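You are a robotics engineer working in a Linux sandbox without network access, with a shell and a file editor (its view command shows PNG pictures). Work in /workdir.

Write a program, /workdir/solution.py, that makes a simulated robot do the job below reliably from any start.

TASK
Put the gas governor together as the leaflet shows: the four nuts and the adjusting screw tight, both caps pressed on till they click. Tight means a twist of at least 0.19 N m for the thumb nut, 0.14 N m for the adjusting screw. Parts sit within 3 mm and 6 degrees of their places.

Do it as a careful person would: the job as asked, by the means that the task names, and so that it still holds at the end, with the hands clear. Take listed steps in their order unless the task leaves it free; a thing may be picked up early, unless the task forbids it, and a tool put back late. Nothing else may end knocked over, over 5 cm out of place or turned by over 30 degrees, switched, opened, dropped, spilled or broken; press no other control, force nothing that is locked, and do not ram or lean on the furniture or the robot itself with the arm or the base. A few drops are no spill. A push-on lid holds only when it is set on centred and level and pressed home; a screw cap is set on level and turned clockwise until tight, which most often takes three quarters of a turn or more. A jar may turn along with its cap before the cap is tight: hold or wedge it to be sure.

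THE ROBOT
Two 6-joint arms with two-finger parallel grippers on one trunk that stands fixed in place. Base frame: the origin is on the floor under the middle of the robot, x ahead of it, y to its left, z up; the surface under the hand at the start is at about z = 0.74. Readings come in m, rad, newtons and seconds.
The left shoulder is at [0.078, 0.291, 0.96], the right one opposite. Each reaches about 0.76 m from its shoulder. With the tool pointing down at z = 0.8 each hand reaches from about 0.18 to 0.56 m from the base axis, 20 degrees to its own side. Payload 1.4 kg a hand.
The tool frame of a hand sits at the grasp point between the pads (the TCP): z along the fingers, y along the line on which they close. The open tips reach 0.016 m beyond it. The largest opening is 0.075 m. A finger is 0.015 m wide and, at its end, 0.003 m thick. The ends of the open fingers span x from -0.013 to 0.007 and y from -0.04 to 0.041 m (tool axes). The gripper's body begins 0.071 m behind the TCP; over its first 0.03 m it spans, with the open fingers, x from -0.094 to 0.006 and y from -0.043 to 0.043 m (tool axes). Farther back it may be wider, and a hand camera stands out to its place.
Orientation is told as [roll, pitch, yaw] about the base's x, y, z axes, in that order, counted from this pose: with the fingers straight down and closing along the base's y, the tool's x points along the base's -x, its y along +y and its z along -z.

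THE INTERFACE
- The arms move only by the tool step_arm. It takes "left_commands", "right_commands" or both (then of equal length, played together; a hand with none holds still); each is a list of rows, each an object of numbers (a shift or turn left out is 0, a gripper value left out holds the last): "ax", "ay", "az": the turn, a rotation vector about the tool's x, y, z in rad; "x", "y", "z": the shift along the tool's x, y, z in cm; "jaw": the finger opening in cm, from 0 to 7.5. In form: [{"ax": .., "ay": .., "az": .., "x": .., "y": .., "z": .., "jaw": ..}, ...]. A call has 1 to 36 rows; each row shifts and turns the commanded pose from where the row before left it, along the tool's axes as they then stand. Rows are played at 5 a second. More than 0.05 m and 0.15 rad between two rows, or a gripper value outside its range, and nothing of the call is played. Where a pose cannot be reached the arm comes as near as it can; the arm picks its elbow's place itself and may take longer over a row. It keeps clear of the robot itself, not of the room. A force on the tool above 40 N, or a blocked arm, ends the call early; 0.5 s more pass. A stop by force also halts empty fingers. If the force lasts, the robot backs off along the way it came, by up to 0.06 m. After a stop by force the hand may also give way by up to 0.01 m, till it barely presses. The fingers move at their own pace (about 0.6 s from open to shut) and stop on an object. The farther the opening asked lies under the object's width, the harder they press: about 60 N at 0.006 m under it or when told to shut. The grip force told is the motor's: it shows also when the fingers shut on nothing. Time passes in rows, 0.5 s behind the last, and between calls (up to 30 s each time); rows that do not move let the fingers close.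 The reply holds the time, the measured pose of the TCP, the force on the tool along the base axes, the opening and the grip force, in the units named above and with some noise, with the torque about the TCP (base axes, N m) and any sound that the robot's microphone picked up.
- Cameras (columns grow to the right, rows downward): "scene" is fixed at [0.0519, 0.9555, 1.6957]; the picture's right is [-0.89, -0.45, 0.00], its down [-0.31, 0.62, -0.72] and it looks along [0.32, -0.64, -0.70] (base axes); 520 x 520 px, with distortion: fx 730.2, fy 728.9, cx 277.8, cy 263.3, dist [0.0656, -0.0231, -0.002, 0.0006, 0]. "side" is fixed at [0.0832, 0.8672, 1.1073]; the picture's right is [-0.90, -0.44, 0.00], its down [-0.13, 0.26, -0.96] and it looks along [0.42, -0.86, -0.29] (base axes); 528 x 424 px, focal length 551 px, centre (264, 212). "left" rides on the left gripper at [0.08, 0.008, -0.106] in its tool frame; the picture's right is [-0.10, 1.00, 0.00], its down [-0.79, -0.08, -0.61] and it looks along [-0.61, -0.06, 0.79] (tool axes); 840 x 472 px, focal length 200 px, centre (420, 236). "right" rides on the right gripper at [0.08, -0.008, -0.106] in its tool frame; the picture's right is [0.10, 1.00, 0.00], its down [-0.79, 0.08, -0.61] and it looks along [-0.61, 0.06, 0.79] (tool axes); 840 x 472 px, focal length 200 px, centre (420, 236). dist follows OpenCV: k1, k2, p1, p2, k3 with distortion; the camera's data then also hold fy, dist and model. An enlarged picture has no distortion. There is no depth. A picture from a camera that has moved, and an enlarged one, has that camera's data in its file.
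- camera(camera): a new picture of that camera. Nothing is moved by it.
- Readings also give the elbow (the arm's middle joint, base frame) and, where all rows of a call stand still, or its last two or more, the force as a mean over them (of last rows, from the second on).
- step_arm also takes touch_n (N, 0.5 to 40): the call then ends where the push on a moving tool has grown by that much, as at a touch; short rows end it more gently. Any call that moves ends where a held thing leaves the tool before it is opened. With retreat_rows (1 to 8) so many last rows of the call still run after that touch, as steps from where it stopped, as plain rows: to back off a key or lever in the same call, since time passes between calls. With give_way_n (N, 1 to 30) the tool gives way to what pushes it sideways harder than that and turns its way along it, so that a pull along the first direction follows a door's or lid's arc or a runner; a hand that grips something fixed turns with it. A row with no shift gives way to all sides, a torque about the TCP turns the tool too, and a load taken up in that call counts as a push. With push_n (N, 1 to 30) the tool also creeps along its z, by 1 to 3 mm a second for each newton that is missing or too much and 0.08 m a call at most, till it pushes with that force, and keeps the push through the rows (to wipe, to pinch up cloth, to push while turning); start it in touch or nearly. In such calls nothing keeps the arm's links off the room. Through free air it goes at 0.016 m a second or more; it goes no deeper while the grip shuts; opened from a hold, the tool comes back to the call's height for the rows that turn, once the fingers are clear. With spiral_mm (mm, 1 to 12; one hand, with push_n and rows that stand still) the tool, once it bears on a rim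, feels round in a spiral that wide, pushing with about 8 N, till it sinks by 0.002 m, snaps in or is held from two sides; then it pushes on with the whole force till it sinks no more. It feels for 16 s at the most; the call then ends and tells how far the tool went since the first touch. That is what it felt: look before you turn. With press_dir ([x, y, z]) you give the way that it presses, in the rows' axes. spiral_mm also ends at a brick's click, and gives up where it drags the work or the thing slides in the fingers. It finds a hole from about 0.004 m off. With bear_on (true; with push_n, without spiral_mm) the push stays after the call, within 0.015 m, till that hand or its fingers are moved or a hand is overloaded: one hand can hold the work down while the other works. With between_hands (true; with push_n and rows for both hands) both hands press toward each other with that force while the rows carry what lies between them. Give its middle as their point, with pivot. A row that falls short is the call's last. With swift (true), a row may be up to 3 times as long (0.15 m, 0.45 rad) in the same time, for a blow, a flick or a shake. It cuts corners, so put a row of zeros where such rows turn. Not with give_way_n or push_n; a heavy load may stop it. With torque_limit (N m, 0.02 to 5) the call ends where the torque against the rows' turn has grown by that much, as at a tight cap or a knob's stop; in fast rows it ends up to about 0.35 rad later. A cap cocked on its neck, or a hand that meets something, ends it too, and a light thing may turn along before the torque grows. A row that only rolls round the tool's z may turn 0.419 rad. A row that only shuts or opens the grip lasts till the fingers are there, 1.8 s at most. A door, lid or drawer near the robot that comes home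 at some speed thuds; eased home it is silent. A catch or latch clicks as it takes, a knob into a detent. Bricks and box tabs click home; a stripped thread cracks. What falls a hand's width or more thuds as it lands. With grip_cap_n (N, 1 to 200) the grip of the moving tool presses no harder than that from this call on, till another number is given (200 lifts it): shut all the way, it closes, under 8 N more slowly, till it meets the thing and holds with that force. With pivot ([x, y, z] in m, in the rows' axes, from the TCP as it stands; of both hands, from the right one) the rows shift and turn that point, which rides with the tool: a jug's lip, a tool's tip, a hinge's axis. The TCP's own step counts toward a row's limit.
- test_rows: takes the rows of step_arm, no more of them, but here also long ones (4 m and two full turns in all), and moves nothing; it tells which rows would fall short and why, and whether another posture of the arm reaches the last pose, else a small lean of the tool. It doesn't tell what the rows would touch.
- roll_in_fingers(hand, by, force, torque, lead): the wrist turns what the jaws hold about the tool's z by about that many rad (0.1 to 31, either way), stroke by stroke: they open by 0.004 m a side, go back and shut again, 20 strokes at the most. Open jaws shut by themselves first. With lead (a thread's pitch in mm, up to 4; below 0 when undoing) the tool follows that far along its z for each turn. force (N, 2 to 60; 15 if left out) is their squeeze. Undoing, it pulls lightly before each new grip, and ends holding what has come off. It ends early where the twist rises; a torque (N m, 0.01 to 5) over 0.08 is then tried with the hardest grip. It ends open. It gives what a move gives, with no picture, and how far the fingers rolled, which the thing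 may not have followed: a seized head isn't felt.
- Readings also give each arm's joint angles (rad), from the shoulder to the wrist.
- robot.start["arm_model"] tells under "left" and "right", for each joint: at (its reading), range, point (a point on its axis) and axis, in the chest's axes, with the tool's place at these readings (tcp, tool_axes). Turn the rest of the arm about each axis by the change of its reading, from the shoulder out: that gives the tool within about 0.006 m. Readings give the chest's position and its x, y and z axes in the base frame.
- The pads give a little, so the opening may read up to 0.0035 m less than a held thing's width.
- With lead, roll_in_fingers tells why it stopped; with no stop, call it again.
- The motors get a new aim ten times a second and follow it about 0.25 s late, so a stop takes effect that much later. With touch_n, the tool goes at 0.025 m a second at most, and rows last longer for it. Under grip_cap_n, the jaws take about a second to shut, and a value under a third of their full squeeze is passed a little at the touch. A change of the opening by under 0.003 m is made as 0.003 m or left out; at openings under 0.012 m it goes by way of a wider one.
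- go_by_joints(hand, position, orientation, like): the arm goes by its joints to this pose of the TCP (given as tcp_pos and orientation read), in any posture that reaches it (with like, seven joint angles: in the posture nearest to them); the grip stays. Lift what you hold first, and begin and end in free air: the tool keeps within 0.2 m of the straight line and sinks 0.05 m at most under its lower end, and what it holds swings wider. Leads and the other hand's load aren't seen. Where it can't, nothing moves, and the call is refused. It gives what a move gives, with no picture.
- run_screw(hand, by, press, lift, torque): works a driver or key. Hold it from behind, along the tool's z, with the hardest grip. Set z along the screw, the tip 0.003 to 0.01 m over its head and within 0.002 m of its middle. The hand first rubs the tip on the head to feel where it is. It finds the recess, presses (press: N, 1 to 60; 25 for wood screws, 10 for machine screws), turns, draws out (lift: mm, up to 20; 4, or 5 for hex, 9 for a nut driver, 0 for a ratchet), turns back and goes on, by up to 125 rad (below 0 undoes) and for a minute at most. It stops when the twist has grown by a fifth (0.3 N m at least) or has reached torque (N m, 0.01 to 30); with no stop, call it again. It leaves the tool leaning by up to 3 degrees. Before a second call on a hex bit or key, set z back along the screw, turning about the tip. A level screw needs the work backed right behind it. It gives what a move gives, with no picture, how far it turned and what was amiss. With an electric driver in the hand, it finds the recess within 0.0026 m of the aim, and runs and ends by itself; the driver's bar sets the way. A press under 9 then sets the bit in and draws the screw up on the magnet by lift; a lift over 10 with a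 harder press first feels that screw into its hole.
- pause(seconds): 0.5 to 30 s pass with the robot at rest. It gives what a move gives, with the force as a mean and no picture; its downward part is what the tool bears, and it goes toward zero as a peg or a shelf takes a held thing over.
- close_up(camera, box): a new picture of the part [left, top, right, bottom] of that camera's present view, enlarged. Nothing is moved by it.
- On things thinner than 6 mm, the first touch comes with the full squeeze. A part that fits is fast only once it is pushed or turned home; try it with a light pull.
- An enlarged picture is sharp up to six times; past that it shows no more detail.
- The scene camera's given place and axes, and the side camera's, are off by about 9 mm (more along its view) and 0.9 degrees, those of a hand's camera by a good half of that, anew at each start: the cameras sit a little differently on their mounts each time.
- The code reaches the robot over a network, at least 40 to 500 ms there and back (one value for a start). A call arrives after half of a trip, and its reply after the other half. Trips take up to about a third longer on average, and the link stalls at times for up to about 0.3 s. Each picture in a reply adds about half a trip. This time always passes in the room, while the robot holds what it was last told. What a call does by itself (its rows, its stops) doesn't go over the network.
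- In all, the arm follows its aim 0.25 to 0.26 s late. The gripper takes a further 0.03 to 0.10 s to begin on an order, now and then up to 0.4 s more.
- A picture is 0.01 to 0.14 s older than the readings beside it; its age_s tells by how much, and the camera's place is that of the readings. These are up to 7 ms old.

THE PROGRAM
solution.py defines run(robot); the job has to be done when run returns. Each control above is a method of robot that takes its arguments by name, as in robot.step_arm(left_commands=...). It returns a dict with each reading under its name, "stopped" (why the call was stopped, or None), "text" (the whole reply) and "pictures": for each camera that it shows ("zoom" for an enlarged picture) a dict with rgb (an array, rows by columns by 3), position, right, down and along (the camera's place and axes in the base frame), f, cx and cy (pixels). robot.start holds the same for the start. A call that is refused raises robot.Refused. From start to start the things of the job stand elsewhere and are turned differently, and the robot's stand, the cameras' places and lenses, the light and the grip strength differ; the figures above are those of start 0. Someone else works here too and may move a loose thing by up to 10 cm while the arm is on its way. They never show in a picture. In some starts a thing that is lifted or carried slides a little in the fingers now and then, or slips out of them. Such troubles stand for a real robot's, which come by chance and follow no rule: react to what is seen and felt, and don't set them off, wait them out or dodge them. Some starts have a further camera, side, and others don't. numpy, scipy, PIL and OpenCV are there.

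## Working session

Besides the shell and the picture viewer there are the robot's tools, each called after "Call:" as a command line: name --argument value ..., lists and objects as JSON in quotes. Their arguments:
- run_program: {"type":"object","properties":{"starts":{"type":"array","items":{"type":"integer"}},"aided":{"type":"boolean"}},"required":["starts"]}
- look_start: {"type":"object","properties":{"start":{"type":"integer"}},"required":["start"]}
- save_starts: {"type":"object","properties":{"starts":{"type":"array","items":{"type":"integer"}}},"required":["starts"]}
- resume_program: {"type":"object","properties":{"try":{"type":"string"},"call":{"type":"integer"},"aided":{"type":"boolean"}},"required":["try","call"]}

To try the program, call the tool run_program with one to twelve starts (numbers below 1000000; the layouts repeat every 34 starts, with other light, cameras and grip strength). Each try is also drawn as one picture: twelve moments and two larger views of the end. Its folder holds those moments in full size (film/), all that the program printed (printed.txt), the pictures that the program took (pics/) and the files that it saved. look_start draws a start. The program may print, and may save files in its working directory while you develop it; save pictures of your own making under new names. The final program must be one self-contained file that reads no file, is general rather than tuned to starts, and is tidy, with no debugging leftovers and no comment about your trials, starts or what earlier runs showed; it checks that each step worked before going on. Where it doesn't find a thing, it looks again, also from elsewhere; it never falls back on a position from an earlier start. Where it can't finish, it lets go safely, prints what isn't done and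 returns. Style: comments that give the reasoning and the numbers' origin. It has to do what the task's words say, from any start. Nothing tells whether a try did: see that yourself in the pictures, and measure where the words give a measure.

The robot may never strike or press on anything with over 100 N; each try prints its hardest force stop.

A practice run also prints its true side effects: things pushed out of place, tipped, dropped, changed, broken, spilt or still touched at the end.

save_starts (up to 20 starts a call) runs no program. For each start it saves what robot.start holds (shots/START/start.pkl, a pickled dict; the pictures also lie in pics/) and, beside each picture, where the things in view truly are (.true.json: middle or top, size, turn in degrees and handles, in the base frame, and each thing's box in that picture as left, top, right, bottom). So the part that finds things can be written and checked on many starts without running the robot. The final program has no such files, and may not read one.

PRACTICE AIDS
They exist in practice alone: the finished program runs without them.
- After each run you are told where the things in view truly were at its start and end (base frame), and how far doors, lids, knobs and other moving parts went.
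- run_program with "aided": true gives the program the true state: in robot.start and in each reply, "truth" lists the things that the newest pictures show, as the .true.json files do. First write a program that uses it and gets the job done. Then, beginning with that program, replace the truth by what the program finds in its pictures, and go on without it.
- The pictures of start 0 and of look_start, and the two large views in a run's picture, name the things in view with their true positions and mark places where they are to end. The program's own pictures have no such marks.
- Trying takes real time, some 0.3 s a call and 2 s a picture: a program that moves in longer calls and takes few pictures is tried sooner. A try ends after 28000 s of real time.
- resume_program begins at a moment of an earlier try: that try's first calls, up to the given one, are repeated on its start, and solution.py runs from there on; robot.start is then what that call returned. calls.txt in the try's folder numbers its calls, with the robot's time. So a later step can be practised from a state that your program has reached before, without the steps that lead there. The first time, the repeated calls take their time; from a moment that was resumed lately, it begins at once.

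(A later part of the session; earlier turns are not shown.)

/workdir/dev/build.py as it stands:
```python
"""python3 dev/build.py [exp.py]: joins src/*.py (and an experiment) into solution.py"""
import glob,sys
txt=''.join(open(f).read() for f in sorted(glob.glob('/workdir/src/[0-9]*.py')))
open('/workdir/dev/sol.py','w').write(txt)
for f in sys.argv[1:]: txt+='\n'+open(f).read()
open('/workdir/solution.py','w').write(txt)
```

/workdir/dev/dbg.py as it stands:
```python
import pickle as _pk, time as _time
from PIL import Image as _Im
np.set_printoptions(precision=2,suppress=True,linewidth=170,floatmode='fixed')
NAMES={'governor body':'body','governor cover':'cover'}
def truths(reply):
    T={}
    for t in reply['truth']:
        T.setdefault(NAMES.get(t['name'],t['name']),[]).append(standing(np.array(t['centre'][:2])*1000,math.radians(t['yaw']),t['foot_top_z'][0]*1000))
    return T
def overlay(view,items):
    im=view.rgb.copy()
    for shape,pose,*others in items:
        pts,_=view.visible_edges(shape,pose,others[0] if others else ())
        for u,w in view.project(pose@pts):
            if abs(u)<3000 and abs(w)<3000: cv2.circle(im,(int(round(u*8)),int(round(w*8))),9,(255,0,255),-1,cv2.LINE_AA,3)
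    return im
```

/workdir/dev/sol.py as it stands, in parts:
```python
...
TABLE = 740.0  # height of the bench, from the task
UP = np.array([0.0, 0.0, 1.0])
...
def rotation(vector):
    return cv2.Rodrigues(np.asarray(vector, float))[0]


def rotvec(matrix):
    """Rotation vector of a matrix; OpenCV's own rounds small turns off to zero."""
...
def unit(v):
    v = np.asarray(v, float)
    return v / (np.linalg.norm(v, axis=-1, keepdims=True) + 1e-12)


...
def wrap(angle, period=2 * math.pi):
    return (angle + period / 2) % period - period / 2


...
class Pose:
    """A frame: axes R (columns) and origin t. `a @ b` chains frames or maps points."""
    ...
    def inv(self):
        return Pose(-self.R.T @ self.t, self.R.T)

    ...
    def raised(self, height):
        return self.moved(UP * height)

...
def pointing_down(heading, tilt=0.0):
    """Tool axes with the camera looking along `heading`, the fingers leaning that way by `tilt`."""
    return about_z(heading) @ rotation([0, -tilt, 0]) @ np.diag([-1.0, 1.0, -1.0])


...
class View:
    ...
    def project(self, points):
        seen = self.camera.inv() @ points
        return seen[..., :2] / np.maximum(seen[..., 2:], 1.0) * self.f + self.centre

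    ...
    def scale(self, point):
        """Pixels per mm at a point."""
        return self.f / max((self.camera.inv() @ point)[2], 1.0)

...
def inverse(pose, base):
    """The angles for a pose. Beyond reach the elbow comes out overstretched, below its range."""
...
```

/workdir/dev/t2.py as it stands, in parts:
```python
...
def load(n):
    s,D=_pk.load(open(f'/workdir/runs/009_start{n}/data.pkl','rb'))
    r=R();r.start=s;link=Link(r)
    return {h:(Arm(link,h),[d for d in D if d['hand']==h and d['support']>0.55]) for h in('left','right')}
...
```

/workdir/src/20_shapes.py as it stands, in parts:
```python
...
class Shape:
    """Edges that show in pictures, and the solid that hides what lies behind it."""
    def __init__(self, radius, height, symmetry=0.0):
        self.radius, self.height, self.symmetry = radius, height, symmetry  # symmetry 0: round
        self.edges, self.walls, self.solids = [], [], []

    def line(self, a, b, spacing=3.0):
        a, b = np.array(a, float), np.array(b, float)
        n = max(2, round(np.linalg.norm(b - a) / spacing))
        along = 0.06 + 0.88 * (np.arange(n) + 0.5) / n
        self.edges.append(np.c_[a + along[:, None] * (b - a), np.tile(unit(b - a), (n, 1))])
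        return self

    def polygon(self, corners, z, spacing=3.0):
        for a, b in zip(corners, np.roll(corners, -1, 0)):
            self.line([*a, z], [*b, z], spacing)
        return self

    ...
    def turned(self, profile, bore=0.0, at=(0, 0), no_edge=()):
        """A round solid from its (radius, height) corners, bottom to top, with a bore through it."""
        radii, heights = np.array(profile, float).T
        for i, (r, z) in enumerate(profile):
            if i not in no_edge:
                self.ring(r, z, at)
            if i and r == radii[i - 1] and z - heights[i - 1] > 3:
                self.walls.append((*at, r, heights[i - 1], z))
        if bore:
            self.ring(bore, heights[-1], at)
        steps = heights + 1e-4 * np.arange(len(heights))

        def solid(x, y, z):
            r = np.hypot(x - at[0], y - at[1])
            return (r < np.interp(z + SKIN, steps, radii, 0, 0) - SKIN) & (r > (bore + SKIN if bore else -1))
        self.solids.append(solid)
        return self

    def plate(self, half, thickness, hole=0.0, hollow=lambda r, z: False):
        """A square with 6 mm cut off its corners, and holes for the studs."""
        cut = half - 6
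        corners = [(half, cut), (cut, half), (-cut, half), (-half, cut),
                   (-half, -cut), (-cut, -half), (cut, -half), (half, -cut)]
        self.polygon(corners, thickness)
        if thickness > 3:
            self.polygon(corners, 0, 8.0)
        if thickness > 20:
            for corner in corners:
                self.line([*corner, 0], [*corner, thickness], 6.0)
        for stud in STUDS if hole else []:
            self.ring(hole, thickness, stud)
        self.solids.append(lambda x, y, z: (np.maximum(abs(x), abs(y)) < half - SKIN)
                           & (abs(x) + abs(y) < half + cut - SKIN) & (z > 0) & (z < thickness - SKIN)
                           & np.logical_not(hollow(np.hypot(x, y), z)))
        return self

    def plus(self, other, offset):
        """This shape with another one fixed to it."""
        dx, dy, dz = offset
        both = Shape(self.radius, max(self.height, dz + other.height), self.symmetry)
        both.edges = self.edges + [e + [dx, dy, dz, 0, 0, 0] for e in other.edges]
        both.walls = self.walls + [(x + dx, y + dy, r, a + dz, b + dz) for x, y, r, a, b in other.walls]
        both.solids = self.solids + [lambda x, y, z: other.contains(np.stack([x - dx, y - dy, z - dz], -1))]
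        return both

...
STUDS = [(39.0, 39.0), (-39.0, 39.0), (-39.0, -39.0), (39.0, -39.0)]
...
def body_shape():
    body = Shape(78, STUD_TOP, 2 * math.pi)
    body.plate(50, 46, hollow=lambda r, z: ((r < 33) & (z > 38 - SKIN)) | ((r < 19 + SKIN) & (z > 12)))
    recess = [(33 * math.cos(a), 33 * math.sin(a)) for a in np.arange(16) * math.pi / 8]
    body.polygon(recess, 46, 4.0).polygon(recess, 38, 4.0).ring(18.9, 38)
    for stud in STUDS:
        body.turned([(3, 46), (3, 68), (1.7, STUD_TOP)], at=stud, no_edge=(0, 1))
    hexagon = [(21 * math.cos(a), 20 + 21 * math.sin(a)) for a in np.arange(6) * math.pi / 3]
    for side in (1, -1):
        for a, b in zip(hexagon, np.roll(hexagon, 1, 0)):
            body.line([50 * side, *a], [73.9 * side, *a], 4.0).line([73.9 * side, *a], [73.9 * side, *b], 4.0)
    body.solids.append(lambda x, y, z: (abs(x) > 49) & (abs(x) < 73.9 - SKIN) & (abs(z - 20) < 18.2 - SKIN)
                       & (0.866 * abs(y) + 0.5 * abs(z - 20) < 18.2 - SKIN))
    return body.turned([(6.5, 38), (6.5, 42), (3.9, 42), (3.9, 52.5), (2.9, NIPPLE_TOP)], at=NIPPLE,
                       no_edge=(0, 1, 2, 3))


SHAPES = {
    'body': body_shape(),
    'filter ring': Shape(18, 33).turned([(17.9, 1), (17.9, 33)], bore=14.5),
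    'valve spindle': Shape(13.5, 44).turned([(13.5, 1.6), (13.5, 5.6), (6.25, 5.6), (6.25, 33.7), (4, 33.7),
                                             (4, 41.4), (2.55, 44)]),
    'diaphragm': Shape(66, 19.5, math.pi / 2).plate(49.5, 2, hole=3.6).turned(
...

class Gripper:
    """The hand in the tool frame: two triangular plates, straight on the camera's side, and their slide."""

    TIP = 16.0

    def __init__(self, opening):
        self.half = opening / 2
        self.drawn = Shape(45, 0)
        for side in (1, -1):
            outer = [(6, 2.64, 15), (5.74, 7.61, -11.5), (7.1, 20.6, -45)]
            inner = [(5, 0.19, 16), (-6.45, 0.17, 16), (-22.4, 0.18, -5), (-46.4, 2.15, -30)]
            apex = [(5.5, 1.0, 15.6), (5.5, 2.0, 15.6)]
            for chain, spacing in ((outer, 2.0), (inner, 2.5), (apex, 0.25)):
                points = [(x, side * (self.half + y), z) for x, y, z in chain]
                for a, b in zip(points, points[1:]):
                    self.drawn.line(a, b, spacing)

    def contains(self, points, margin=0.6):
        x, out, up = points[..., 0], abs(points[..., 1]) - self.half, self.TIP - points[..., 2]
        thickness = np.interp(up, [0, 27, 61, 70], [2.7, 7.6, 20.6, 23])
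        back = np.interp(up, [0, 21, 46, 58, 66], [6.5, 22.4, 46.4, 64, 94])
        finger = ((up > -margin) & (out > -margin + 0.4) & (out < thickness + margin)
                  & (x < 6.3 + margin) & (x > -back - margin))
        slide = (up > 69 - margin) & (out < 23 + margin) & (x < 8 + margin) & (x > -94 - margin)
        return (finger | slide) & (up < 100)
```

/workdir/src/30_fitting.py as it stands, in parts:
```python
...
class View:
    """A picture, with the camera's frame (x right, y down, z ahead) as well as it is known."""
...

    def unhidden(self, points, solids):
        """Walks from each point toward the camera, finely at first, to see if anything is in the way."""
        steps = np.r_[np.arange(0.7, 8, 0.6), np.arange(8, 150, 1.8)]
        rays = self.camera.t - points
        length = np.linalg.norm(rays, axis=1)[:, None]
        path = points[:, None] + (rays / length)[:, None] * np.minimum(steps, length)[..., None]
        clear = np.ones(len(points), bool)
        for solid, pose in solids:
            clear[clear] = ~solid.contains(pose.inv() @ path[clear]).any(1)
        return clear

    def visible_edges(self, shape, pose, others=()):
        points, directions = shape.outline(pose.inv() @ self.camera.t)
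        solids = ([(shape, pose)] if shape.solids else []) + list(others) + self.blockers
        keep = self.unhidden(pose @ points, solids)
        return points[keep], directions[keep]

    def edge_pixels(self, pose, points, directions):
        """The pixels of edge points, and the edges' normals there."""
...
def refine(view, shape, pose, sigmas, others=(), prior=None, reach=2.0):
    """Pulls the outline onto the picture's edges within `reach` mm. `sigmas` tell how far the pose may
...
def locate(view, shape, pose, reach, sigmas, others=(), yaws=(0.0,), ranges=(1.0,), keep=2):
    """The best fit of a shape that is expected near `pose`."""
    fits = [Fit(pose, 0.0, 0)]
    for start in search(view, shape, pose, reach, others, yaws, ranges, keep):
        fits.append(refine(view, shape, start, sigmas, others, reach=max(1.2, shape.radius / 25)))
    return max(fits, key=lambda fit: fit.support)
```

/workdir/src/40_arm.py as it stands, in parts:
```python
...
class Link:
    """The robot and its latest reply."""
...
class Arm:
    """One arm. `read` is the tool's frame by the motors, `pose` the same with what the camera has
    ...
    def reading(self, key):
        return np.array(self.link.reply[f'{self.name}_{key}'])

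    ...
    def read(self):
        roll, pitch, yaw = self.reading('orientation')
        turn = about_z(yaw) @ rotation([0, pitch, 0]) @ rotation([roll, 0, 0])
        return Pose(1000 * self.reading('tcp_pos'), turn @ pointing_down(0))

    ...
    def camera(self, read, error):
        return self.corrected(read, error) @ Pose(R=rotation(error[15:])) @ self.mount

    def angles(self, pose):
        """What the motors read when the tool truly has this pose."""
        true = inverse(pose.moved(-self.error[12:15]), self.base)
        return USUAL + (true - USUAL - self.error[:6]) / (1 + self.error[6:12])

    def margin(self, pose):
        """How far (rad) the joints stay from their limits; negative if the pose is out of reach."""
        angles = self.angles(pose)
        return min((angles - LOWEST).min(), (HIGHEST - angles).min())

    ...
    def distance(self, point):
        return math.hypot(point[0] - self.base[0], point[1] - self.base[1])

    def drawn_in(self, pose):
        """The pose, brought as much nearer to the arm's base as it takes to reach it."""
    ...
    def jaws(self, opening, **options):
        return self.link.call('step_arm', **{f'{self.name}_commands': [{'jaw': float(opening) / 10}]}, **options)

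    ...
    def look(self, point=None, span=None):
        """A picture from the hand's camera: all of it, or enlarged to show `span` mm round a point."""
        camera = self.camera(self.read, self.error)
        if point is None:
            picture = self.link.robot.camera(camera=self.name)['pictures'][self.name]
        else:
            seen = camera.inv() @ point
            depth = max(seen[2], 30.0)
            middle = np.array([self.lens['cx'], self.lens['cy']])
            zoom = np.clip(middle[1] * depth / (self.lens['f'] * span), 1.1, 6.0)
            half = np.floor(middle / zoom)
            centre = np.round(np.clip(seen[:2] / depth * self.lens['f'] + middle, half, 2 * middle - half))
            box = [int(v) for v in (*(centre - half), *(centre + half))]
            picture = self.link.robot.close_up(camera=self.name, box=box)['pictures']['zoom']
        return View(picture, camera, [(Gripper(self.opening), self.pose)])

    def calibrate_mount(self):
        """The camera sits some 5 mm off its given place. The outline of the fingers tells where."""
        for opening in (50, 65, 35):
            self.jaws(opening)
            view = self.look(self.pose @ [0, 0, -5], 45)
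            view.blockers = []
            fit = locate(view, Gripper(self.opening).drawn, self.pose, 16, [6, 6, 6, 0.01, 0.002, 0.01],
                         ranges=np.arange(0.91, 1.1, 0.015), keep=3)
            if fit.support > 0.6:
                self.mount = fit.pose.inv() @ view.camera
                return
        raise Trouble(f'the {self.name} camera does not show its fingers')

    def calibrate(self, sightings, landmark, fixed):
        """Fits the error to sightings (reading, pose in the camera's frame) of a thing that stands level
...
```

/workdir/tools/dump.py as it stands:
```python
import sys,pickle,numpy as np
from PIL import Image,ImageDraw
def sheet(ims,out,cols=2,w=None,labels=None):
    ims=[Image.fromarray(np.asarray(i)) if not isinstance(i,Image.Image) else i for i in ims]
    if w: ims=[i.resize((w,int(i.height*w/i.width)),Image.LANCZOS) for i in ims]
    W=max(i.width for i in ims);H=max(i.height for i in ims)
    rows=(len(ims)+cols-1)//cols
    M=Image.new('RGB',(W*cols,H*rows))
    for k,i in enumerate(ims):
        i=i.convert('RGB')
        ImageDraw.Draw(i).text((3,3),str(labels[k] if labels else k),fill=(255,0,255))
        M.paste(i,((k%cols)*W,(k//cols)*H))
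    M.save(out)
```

View /workdir/view/a.png

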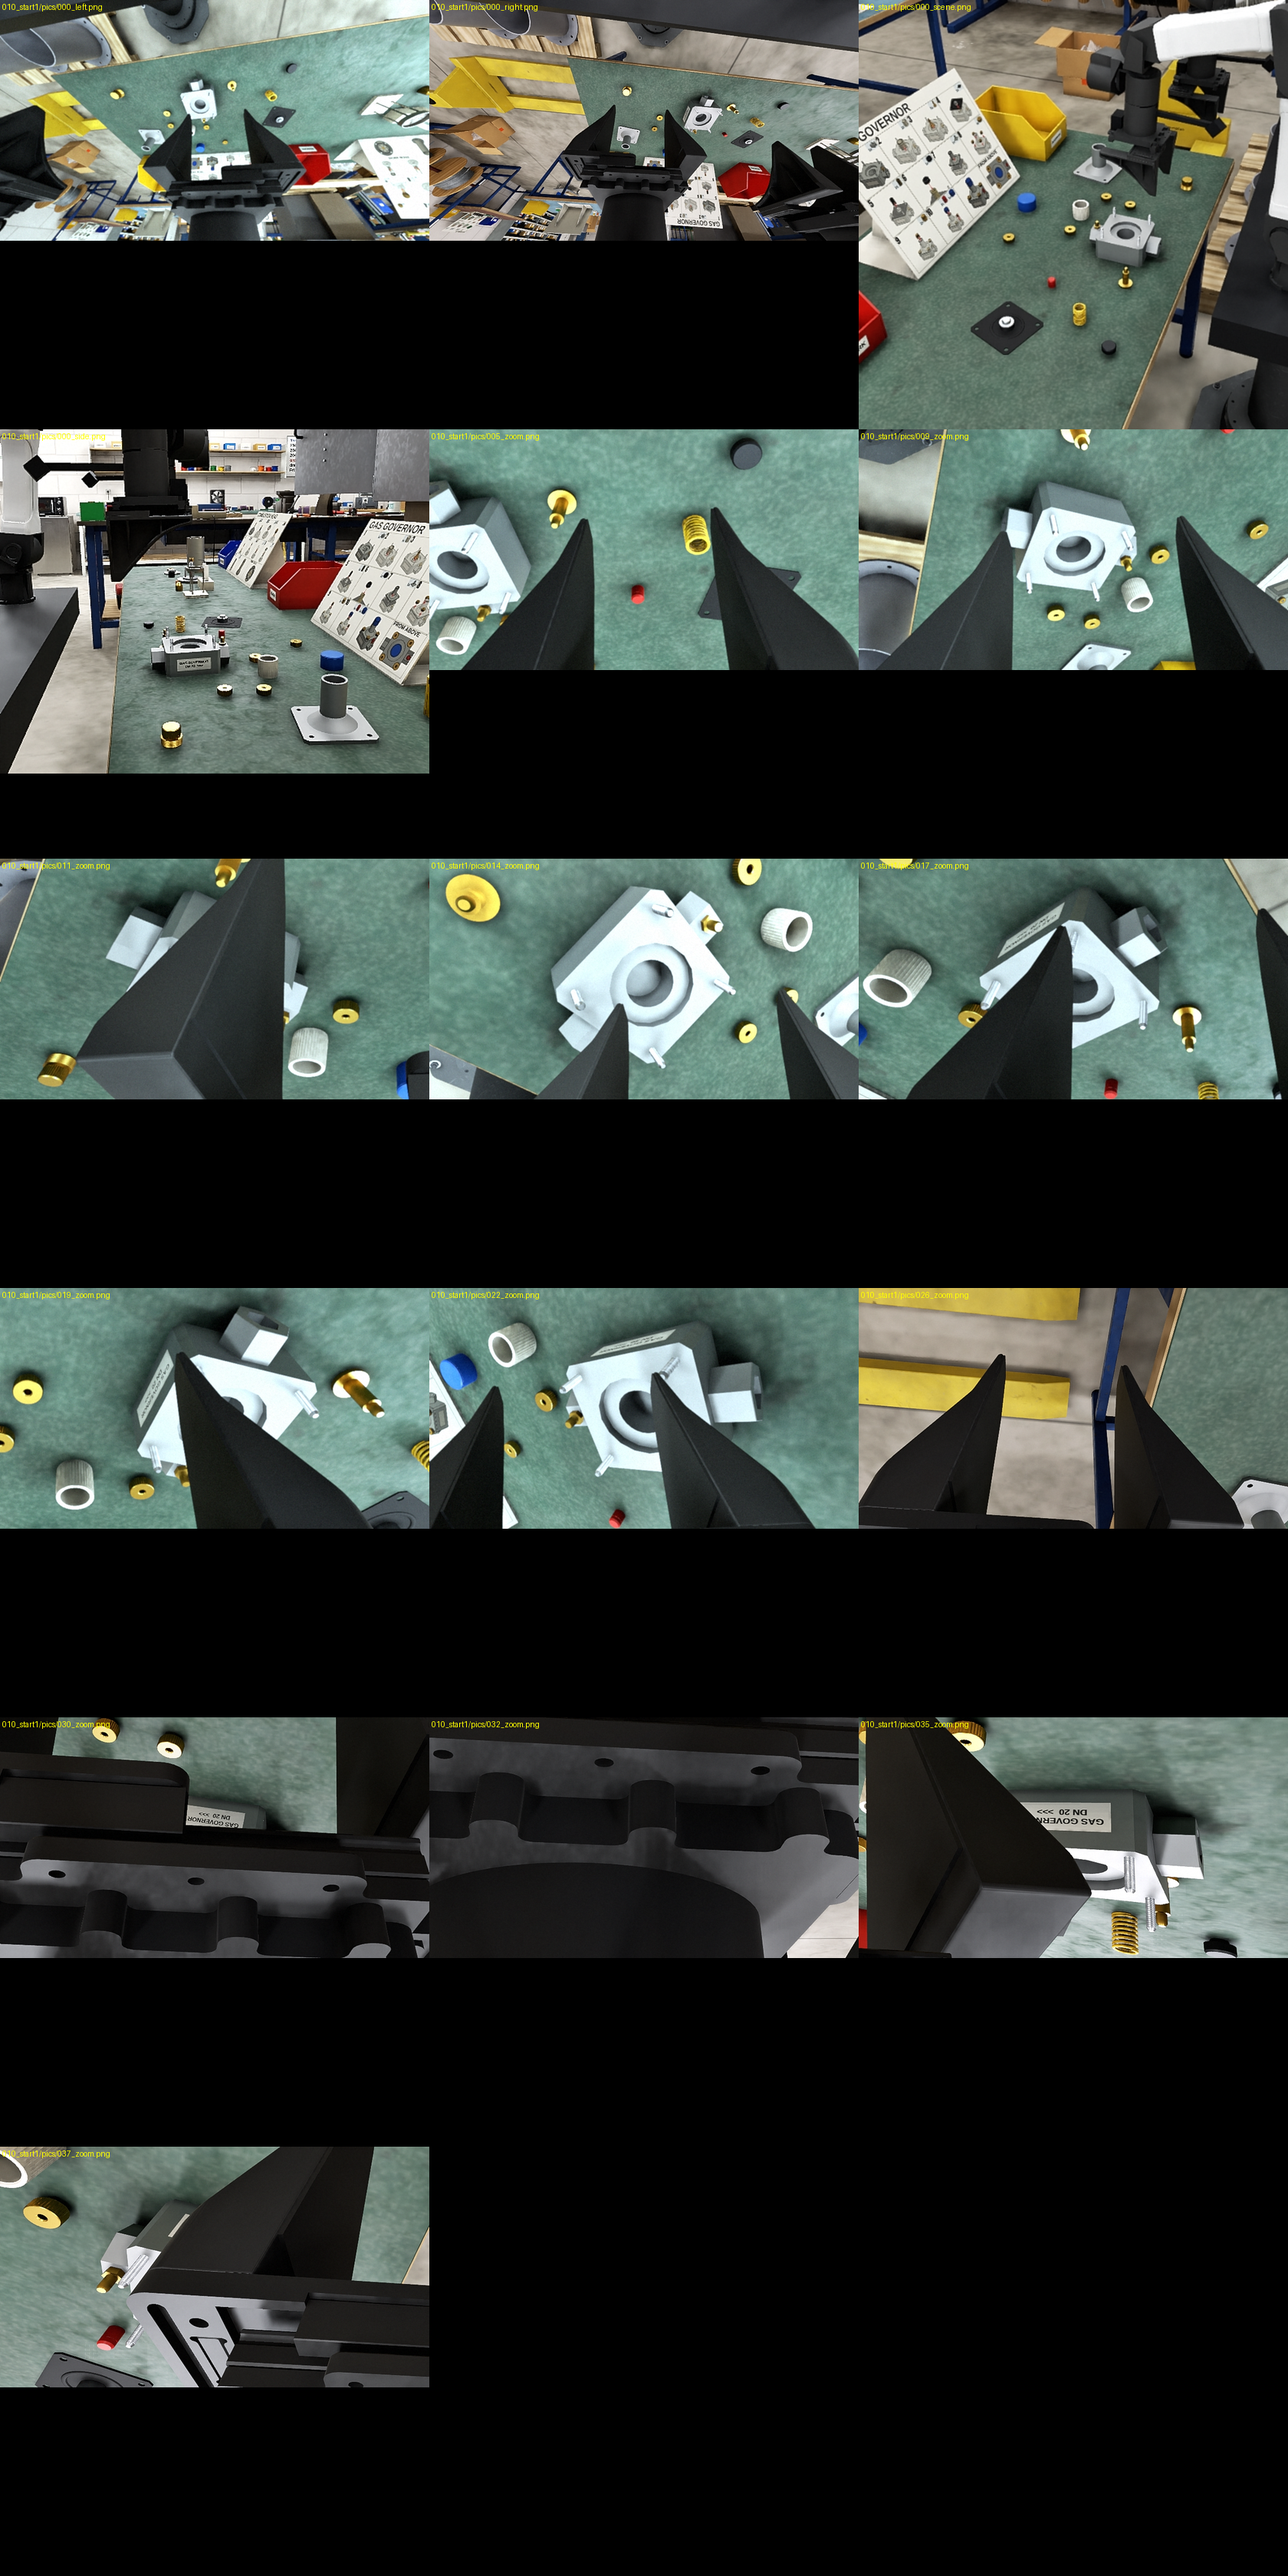

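```bash
cd /workdir && python3 - <<'E'
p='src/30_fitting.py'
s=open(p).read()
old=s[s.index("    def unhidden("):s.index("    def visible_edges")]
new='''    def unhidden(self, points, solids):
        """Walks along each line of sight where it passes a solid, to see if that is in the way."""
        rays = self.camera.t - points
        length = np.linalg.norm(rays, axis=1)[:, None]
        rays = rays / length
        clear = np.ones(len(points), bool)
        for solid, pose in solids:
            centre = pose @ [0, 0, solid.height / 2]
            size = math.hypot(solid.radius, solid.height / 2)
            passing = ((centre - points) * rays).sum(1)[:, None]
            near = clear & (np.linalg.norm(points + passing * rays - centre, axis=1) < size)
            steps = np.c_[np.tile(np.arange(0.7, 8, 0.6), (near.sum(), 1)),
                          np.clip(passing[near] + np.arange(-size, size, 1.6), 0.7, length[near])]
            path = points[near, None] + rays[near, None] * steps[..., None]
            clear[near] = ~solid.contains(pose.inv() @ path).any(1)
        return clear

'''
s=s.replace(old,new)
open(p,'w').write(s)

p='src/20_shapes.py'
s=open(p).read()
s=s.replace("""        self.edges, self.walls, self.solids = [], [], []
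""","""        self.edges, self.walls, self.solids = [], [], []
        self.posts = []  # upright cylinders (x, y, radius, top) that together wrap it
""")
s=s.replace("""            if i not in no_edge:
""","""            self.posts.append((*at, r, z))
            if i not in no_edge:
""")
s=s.replace("""        self.polygon(corners, thickness)
""","""        self.polygon(corners, thickness)
        self.posts += [(x * k, y * k, half - 39 * k + 1, thickness) for x, y in STUDS for k in (0.5, 1)]
        self.posts.append((0, 0, half, thickness))
""")
s=s.replace("""        both.solids =""","""        both.posts = self.posts + [(x + dx, y + dy, r, top + dz) for x, y, r, top in other.posts]
        both.solids =""")
s=s.replace("""    for side in (1, -1):
        for a, b in zip(hexagon""","""    for side in (1, -1):
        body.posts.append((56 * side, 0, 27, 38))
        for a, b in zip(hexagon""")
old=s[s.index("class Gripper:"):]
new='''class Gripper:
    """The hand in the tool frame: two triangular plates, straight on the camera's side, and their slide."""

    TIP = 16.0
    THICKNESS = [0, 27, 61, 70], [2.7, 7.6, 20.6, 23]  # of a finger, by the height over its tip
    BACK = [0, 21, 46, 58, 66], [6.5, 22.4, 46.4, 64, 94]  # how far it reaches along -x there
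    radius, height = 70.0, -100.0  # wraps all that the camera can see of it

    def __init__(self, opening):
        self.half = opening / 2

    def outline(self):
        drawn = Shape(45, 0)
        for side in (1, -1):
            outer = [(6, 2.64, 15), (5.74, 7.61, -11.5), (7.1, 20.6, -45)]
            inner = [(5, 0.19, 16), (-6.45, 0.17, 16), (-22.4, 0.18, -5), (-46.4, 2.15, -30)]
            apex = [(5.5, 1.0, 15.6), (5.5, 2.0, 15.6)]
            for chain, spacing in ((outer, 2.0), (inner, 2.5), (apex, 0.25)):
                points = [(x, side * (self.half + y), z) for x, y, z in chain]
                for a, b in zip(points, points[1:]):
                    drawn.line(a, b, spacing)
        return drawn

    def contains(self, points, margin=0.6):
        x, out, up = points[..., 0], abs(points[..., 1]) - self.half, self.TIP - points[..., 2]
        finger = ((up > -margin) & (out > 0.4 - margin) & (out < np.interp(up, *self.THICKNESS) + margin)
                  & (x < 6.3 + margin) & (x > -np.interp(up, *self.BACK) - margin))
        return finger | (up > 69 - margin) & (out < max(23, 45 - self.half) + margin) & (x < 8 + margin)

    def hull(self):
        """Points on the fingers, the slide, the wrist and the camera with its rod."""
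        points = []
        for up in (0, 5, 10, 16, 23, 31, 40, 49, 58, 66):
            back, thickness = np.interp(up, *self.BACK), np.interp(up, *self.THICKNESS)
            points += [(x, side * (self.half + out), self.TIP - up) for side in (1, -1) for out in (0, thickness)
                       for x in np.linspace(-back, 6, int(back / 12) + 3)]
        points += [(x, y, -68) for x in np.linspace(-94, 8, 8) for y in np.linspace(-48, 48, 7)]
        points += [(-44 + 50 * math.cos(a), 50 * math.sin(a), z) for a in np.arange(8) * math.pi / 4
                   for z in (-110, -170)]
        points += [(x, y, -112 + z) for x, z in ((20, 10), (45, 10), (65, 0), (76, 16), (87, 23), (98, 12), (109, 0))
                   for y in (-26, -9, 9, 26)]
        return np.array(points, float)
'''
s=s.replace(old,new)
open(p,'w').write(s)

p='src/40_arm.py'
s=open(p).read()
s=s.replace("Gripper(self.opening).drawn","Gripper(self.opening).outline()")
s=s.replace("""        return View(picture, camera, [(Gripper(self.opening), self.pose)])
""","""        return View(picture, camera, [(Gripper(self.opening), self.pose)])

    def aimed(self, place, target, twist=0.0):
        \"\"\"The tool's pose with its camera at `place` and a free view of `target`. The fingers begin 31
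        degrees off the tool's z, so the tool leans until the target is at most 22 degrees off it.\"\"\"
        sight = unit(target - place)
        bearing = self.bearing(place)
        axes = pointing_down(bearing + np.clip(wrap(math.atan2(sight[1], sight[0]) + twist - bearing), -1.7, 1.7))
        axes = rotation(unit(np.cross(-UP, sight)) * max(0.0, math.acos(-sight[2]) - 0.38)) @ axes
        return Pose(place - axes @ self.mount.t, axes)
""")
open(p,'w').write(s)
E
cat > dev/e2.py <<'E'
def calib(arm,body,fixed,log=True):
    S=[];B=SHAPES['body']
    for k,(r,b,z,tw) in enumerate([(210,0,1040,0),(290,.35,1000,.8),(290,-.3,990,-.8),(230,-.7,1000,.8),(300,-.7,1010,-.8),(280,-.4,980,0)]):
        place=np.array([*(arm.base+r*np.array([math.cos(b*arm.side),math.sin(b*arm.side)])),z])
        p=arm.drawn_in(arm.aimed(place,body@[0,0,30],tw))
        if arm.margin(p)<0: print('unreachable',k,arm.angles(p));continue
        arm.line(p)
        v=arm.look(body@[0,0,30],130 if not S else 95)
        if not S: fit=locate(v,B,body,70,[40,40,40,.1,.1,.1],ranges=np.arange(.86,1.15,.03),yaws=np.arange(-.2,.21,.05),keep=4)
        else: fit=locate(v,B,body,25,[40,40,40,.1,.1,.1],ranges=np.arange(.94,1.07,.02),yaws=(-.04,0,.04),keep=2)
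        fit=refine(v,B,fit.pose,[40,40,40,.1,.1,.1],reach=3)
        if log: print(arm.name,k,'%.2f'%fit.support,fit.shown,fit.pose.t-body.t,np.degrees(rotvec(fit.pose.R@body.R.T)),p.t)
        if fit.support>.5:
            S.append((arm.read,v.camera.inv()@fit.pose));body,worst=arm.calibrate(S,body,fixed)
    if log: print(worst,np.degrees(arm.error[:6]),arm.error[6:12]*100,arm.error[12:15],np.degrees(arm.error[15:]))
    return body
def park(a): a.line(Pose([270,a.side*380,930],pointing_down(0)))
def setup(robot,log=False):
    link=Link(robot);A=[Arm(link,'left'),Arm(link,'right')]
    T=truths(robot.start);body=T['body'][0]
    for a in A: park(a)
    for a in A:
        a.calibrate_mount();a.jaws(75);calib(a,body,True,log);park(a)
    return link,A,T
def rd(a,tag=''):
    r=a.link.reply
    print(tag,'p',a.pose.t,'F',a.reading('wrist_force'),'M',a.reading('moment'),'w%.1f g%.0f'%(a.opening,a.reading('grasp_force')),(r['stopped'] or '')[:70])
E
cat > dev/e4.py <<'E'
# close-ups of every part with the body as the ruler
def run(robot):
    link,(L,R),T=setup(robot,True)
    body=T['body'][0];B=SHAPES['body'];data=[]
    for name,poses in T.items():
        if name not in SHAPES or name=='body': continue
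        for o in poses[:2]:
            a=min((L,R),key=lambda a:a.distance(o.t))
            if a.distance(o.t)>600: continue
            S=SHAPES[name];b=a.bearing(o.t)
            for back,z,tw in ((30,150,0),(100,150,0),(150,125,0)):
                place=np.array([o.t[0]-back*math.cos(b),o.t[1]-back*math.sin(b),TABLE+z+70])
                p=a.aimed(place,o.t,tw);p=a.drawn_in(p.raised(max(0,850-p.t[2])))
                a.line(a.drawn_in(Pose([*a.pose.t[:2],max(a.pose.t[2],870)],a.pose.R)));a.line(p)
                v=a.look(o@[0,0,S.height/2],1.25*math.hypot(S.radius,S.height/2))
                data.append(dict(name=name,hand=a.name,rgb=v.rgb,f=v.f,c=v.centre,cam=(v.camera.t,v.camera.R),tool=(a.pose.t,a.pose.R),true=(o.t,o.R)))
            park(a)
    _pk.dump(data,open('data.pkl','wb'))
E
python3 dev/build.py dev/dbg.py dev/e2.py dev/e4.py
```

```text
(no output)
```

Call:
run_program --starts '[2]' --aided true

```text
start 2: the program ran to its end; ended at 158 s after 144 calls; force stops 0; side effects: none; picture: runs/011_start2/film.png
truly, at the start (base frame, m): governor body middle [0.487, 0.187, 0.775], turned -75.0 degrees; filter ring middle [0.258, 0.111, 0.756], turned -16.0 degrees; valve spindle middle [0.381, 0.211, 0.762], turned -169.0 degrees; diaphragm middle [0.518, 0.366, 0.75], turned 58.0 degrees; spring middle [0.418, 0.311, 0.759], turned 38.0 degrees; spring button middle [0.472, 0.488, 0.747], turned -24.0 degrees; governor cover middle [0.494, 0.004, 0.775], turned 39.0 degrees; thumb nut middle [0.305, -0.092, 0.746], turned -124.0 degrees; thumb nut middle [0.292, 0.398, 0.746], turned -112.0 degrees; thumb nut middle [0.293, 0.249, 0.746], turned -174.0 degrees; thumb nut middle [0.371, -0.036, 0.746], turned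 -164.0 degrees; adjusting screw middle [0.397, -0.221, 0.752], turned 154.0 degrees; dust cap middle [0.408, -0.148, 0.753], turned -19.0 degrees; test point cap middle [0.401, 0.504, 0.749], turned 107.0 degrees
truly, at the end (base frame, m): governor body middle [0.487, 0.187, 0.775], turned -75.0 degrees; filter ring middle [0.258, 0.111, 0.756], turned -16.0 degrees; valve spindle middle [0.381, 0.211, 0.762], turned -169.0 degrees; diaphragm middle [0.518, 0.366, 0.75], turned 58.0 degrees; spring middle [0.418, 0.311, 0.759], turned 38.0 degrees; spring button middle [0.472, 0.488, 0.747], turned -24.0 degrees; governor cover middle [0.494, 0.004, 0.775], turned 39.0 degrees; thumb nut middle [0.305, -0.092, 0.746], turned -124.0 degrees; thumb nut middle [0.292, 0.398, 0.746], turned -112.0 degrees; thumb nut middle [0.293, 0.249, 0.746], turned -174.0 degrees; thumb nut middle [0.371, -0.036, 0.746], turned -164.0 degrees; adjusting screw middle [0.397, -0.221, 0.752], turned 154.0 degrees; dust cap middle [0.408, -0.148, 0.753], turned -19.0 degrees; test point cap middle [0.401, 0.504, 0.749], turned 107.0 degrees
left 0 0.79 515 [9.05 7.64 5.33] [ 0.18 -1.68  3.88] [359.80 242.22 966.02]
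left 1 0.81 533 [-0.04  0.19 -0.69] [ 0.07 -0.00  0.04] [428.85 345.40 931.78]
left 2 0.83 483 [ 1.06 -0.01  1.52] [-0.08 -0.25 -0.02] [392.41 143.45 896.25]
left 3 0.79 528 [-0.04  2.97  0.18] [0.44 0.07 0.37] [327.76 211.33 930.01]
left 4 0.83 527 [-0.14 -2.41  0.41] [-0.08  0.06 -0.27] [384.17  80.68 925.00]
left 5 0.80 522 [-0.25 -1.28  0.01] [-0.12  0.07 -0.15] [419.50 178.81 899.97]
[0.37 0.62 0.84 0.75 0.63 0.94] [ 0.05  0.08  0.17  1.47 -1.90 -3.58] [-0.12  0.36  0.05 -0.22  0.01 -0.25] [ 7.22  3.51 -0.38] [-0.02  0.46 -0.01]
right 0 0.76 503 [ 1.17 12.42 16.44] [ 1.47 -1.50  1.53] [ 317.20 -170.33 1016.26]
right 1 0.70 479 [-4.74 -1.30 -5.16] [-0.35  0.47  0.16] [ 355.41 -261.63  990.69]
right 2 0.79 511 [0.05 1.07 1.27] [-0.06 -0.01 -0.08] [ 432.57 -119.00  952.59]
right 3 0.77 498 [ 4.15 -0.95  5.05] [ 0.27 -0.06 -0.55] [246.13 -21.17 950.71]
right 4 0.77 509 [-0.25  0.32  0.80] [-0.03  0.20 -0.08] [401.47 -40.74 958.01]
right 5 0.79 502 [-1.65  1.39  0.87] [0.09 0.04 0.16] [365.29 -61.38 956.18]
[1.29 1.36 0.67 1.00 0.99 0.75] [-0.59  0.22 -0.13  1.42 -1.13 -0.28] [ 0.20  0.38  1.15 -0.65 -0.09  0.07] [-0.25  5.57  0.65] [0.14 0.09 0.06]
```

```bash
cd /workdir && cat > dev/t4.py <<'E'
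import sys,time; sys.path.insert(0,'/workdir/dev'); sys.path.insert(0,'/workdir/tools')
from sol import *
exec(open('/workdir/dev/dbg.py').read())
from dump import sheet
def mkview(d):
    v=View(dict(rgb=d['rgb'],f=d['f'],cx=d['c'][0]+.5,cy=d['c'][1]+.5),Pose(*d['cam']),[(Gripper(75),Pose(*d['tool']))]);return v
def crop(v,im,S,pose,k=1.25,w=330):
    m=pose@[0,0,S.height/2];c=v.project(m);r=v.scale(m)*math.hypot(S.radius,S.height/2)*k
    M=np.array([[2*r/w,0,c[0]-r],[0,2*r/w,c[1]-r]]);return cv2.warpAffine(im,M,(w,w),flags=cv2.INTER_CUBIC|cv2.WARP_INVERSE_MAP)
if __name__=='__main__':
    D=_pk.load(open(sys.argv[1],'rb'));ims=[];lab=[]
    for i,d in enumerate(D):
        v=mkview(d);S=SHAPES[d['name']];o=Pose(*d['true']);t0=time.time()
        fit=locate(v,S,o,10,[10,10,10,.005,.005,.1 if S.symmetry else 1e-4],ranges=(.97,1,1.03))
        print(d['name'],'%.2f'%fit.support,fit.shown,fit.pose.t-o.t,np.sqrt(np.diag(fit.spread))[:3],'%.2f'%(time.time()-t0))
        if i%3!=1: ims.append(crop(v,overlay(v,[(S,fit.pose)]),S,fit.pose,1.1));lab.append(d['name'])
    sheet(ims,'/workdir/view/a.png',6,None,lab)
E
python3 dev/t4.py runs/011_start2/data.pkl
```

```text
filter ring 0.38 160 [-1.95  1.55 -2.03] [0.04 0.04 0.29] 0.04
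filter ring 0.49 169 [-2.01  0.53  1.99] [0.09 0.05 0.20] 0.03
filter ring 0.55 171 [-2.35  0.35  2.09] [0.13 0.08 0.18] 0.03
valve spindle 0.80 191 [-1.41  0.69 -0.49] [0.04 0.03 0.33] 0.04
valve spindle 0.73 180 [-0.16 -1.25 -0.45] [0.15 0.08 0.37] 0.04
valve spindle 0.77 179 [ 0.05 -1.13 -0.45] [0.20 0.10 0.28] 0.03
diaphragm 0.12 351 [10.48  4.69  0.15] [0.08 0.11 0.37] 0.05
diaphragm 0.09 347 [7.32 3.29 3.43] [0.13 0.15 0.38] 0.05
diaphragm 0.67 353 [0.55 0.01 0.97] [0.08 0.08 0.16] 0.05
spring 0.72 135 [ 0.57  0.77 -7.42] [0.04 0.03 0.34] 0.03
spring 0.72 140 [ 4.77  0.75 -7.01] [0.12 0.09 0.33] 0.03
spring 0.64 141 [ 8.11  0.58 -7.35] [0.20 0.15 0.32] 0.03
spring button 0.06 130 [ -7.63   5.90 -13.83] [0.14 0.20 1.06] 0.03
spring button 0.08 133 [ -7.56 -10.15   2.28] [0.34 0.33 1.07] 0.03
spring button 0.81 134 [ 2.73  1.48 -0.07] [0.17 0.19 0.31] 0.03
cover 0.22 395 [ 3.98 -2.70 13.34] [0.06 0.15 0.21] 0.06
cover 0.84 398 [-0.26 -3.24  0.68] [0.03 0.07 0.12] 0.05
cover 0.81 406 [-4.66  0.28 -1.42] [0.03 0.07 0.10] 0.05
thumb nut 0.76 89 [-1.76  2.16 -2.07] [0.06 0.04 0.37] 0.02
thumb nut 0.63 93 [-4.23  1.60  2.04] [0.22 0.07 0.46] 0.02
thumb nut 0.60 94 [-6.24  0.51  0.80] [0.35 0.10 0.46] 0.02
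thumb nut 0.69 89 [ 0.87  3.64 -4.78] [0.05 0.05 0.41] 0.02
thumb nut 0.67 93 [0.16 1.74 0.46] [0.15 0.15 0.44] 0.02
thumb nut 0.64 94 [-0.41  1.90  1.10] [0.26 0.25 0.45] 0.02
adjusting screw 0.75 203 [-4.49 -1.52  5.83] [0.03 0.02 0.22] 0.03
adjusting screw 0.77 198 [-6.40 -1.33  4.34] [0.08 0.07 0.24] 0.03
adjusting screw 0.75 201 [-9.51 -1.62  2.29] [0.12 0.10 0.21] 0.03
dust cap 0.89 152 [-1.52 -0.36  1.72] [0.03 0.03 0.14] 0.03
dust cap 0.69 163 [-2.35 -0.08  1.42] [0.06 0.06 0.17] 0.03
dust cap 0.78 164 [-5.22 -0.11 -0.74] [0.09 0.08 0.15] 0.03
test point cap 0.81 83 [-0.99  2.95  1.16] [0.04 0.08 0.62] 0.03
test point cap 0.74 85 [0.55 2.87 1.03] [0.08 0.29 0.64] 0.03
test point cap 0.80 82 [ 2.35  3.10 -0.98] [0.11 0.42 0.55] 0.03
```

View /workdir/view/a.png

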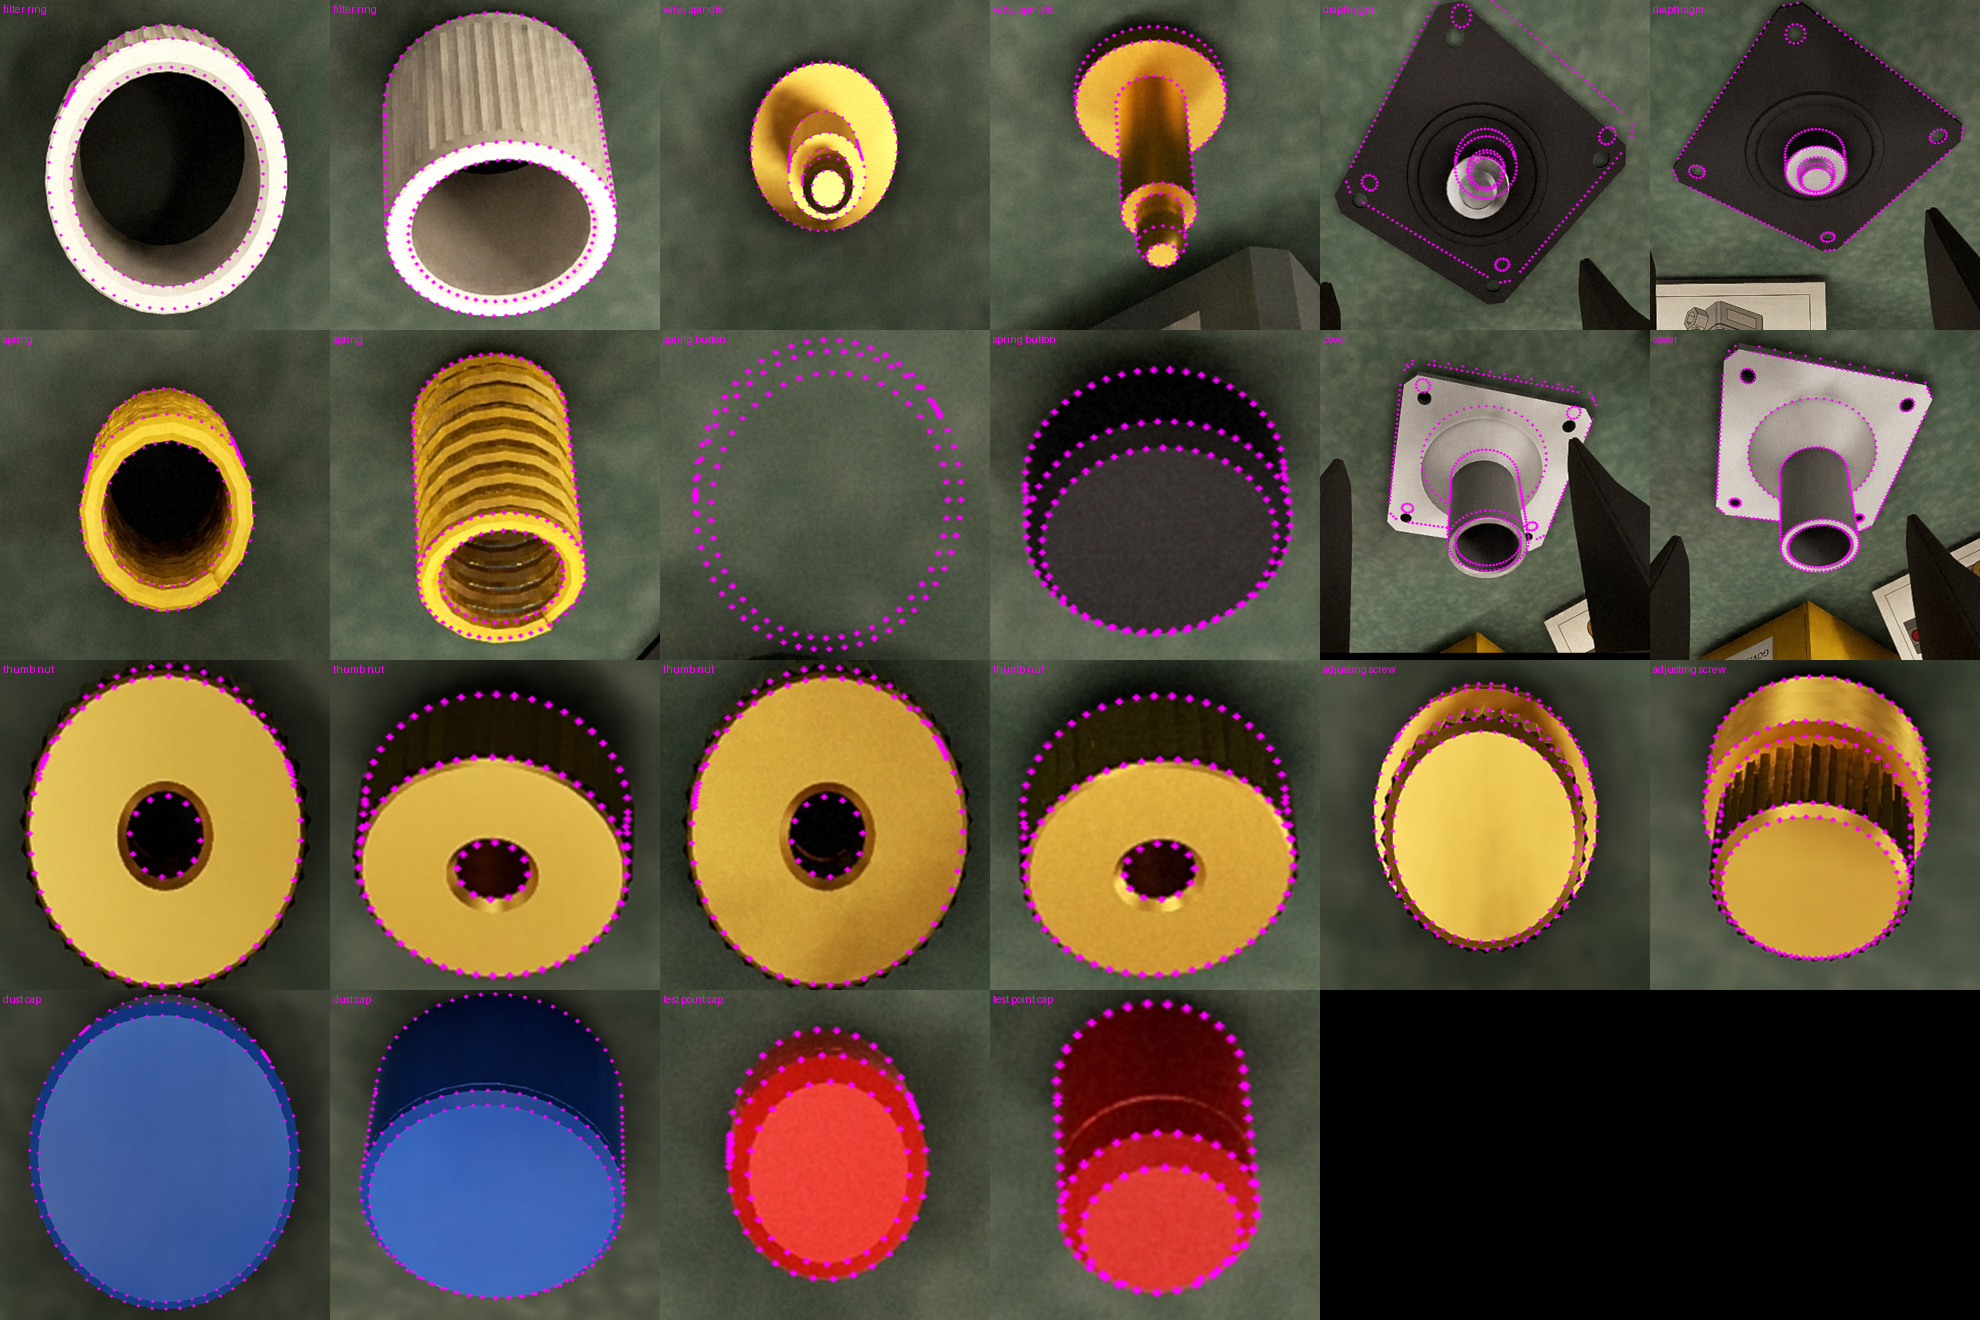

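```bash
cd /workdir && python3 - <<'E'
import sys,glob,json; sys.path.insert(0,'/workdir/dev')
from sol import *
exec(open('/workdir/dev/dbg.py').read())
D=_pk.load(open('runs/011_start2/data.pkl','rb'))
J=sorted(glob.glob('runs/011_start2/pics/*_zoom.json'))[14:]
print(open(J[0]).read()[:600])
for d,j in list(zip(D,J))[3:18]:
    j=json.load(open(j));print(d['name'],np.array(j['position'])*1000-d['cam'][0],inverse(Pose(*d['tool']),(60,300 if d['hand']=='left' else -300)),j.get('age_s'))
E
sed -n 60,90p runs/011_start2/calls.txt | cut -c1-150
```

```text
{"position": [0.2219, 0.1242, 0.9617], "right": [0.7164, 0.6971, 0.0292], "down": [0.5207, -0.5621, 0.6426], "along": [0.4644, -0.4451, -0.7656], "f": 1201.8, "cx": 402.0, "cy": 920.0, "age_s": 0.043}
valve spindle [-11.81 -10.02  -2.63] [-0.30  0.65  1.47  1.02 -0.00  0.02] 0.041
valve spindle [-11.75  -9.84  -3.13] [-0.30  0.38  1.86  0.86 -0.00  0.03] 0.046
valve spindle [-10.04 -10.33  -4.00] [-0.30  0.09  2.25  0.53  0.01  0.03] 0.03
diaphragm [ -9.08 -11.71  -1.49] [ 0.13  1.32  0.21  1.59 -0.01  0.01] 0.028
diaphragm [ -8.00 -11.71  -2.09] [0.12 0.89 1.03 1.23 0.00 0.02] 0.022
diaphragm [ -6.63 -11.05  -3.18] [0.12 0.53 1.65 0.68 0.01 0.03] 0.026
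spring [ -9.47 -10.87  -2.58] [ 0.01  0.76  1.29  1.10 -0.00  0.02] 0.023
spring [ -9.36 -11.30  -3.12] [0.01 0.46 1.75 0.89 0.00 0.03] 0.041
spring [ -8.48 -11.17  -3.98] [0.00 0.17 2.14 0.55 0.01 0.03] 0.045
spring button [ -6.42 -11.35  -1.40] [ 0.41  1.33  0.20  1.60 -0.00  0.01] 0.051
spring button [ -6.24 -11.12  -2.45] [0.41 0.83 1.12 1.22 0.00 0.03] 0.045
spring button [ -4.43 -11.03  -3.38] [0.41 0.50 1.69 0.67 0.00 0.02] 0.04
cover [-13.93  -8.36  -1.34] [-0.62  1.32  0.22  1.59 -0.00  0.02] 0.023
cover [-14.12  -8.08  -1.33] [-0.62  1.30  0.24  1.56 -0.00  0.01] 0.027
cover [-13.03  -9.24  -3.31] [-0.62  0.78  1.23  0.84  0.01  0.02] 0.044
60 76.5 s close_up
61 77.4 s step_arm
62 78.6 s step_arm
63 78.7 s close_up
64 80.9 s step_arm
65 81.7 s step_arm
66 83.9 s step_arm
67 84.0 s close_up
68 84.8 s step_arm
69 86.1 s step_arm
70 86.2 s close_up
71 87.0 s step_arm
72 88.1 s step_arm
73 88.3 s close_up
74 90.2 s step_arm
75 91.0 s step_arm
76 93.3 s step_arm
77 93.4 s close_up
78 94.3 s step_arm
79 95.5 s step_arm
80 95.6 s close_up
81 96.4 s step_arm
82 97.6 s step_arm
83 97.7 s close_up
84 99.8 s step_arm
85 100.6 s step_arm
86 104.0 s step_arm
87 104.0 s close_up
88 104.9 s step_arm
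89 105.7 s step_arm
90 105.8 s close_up
```

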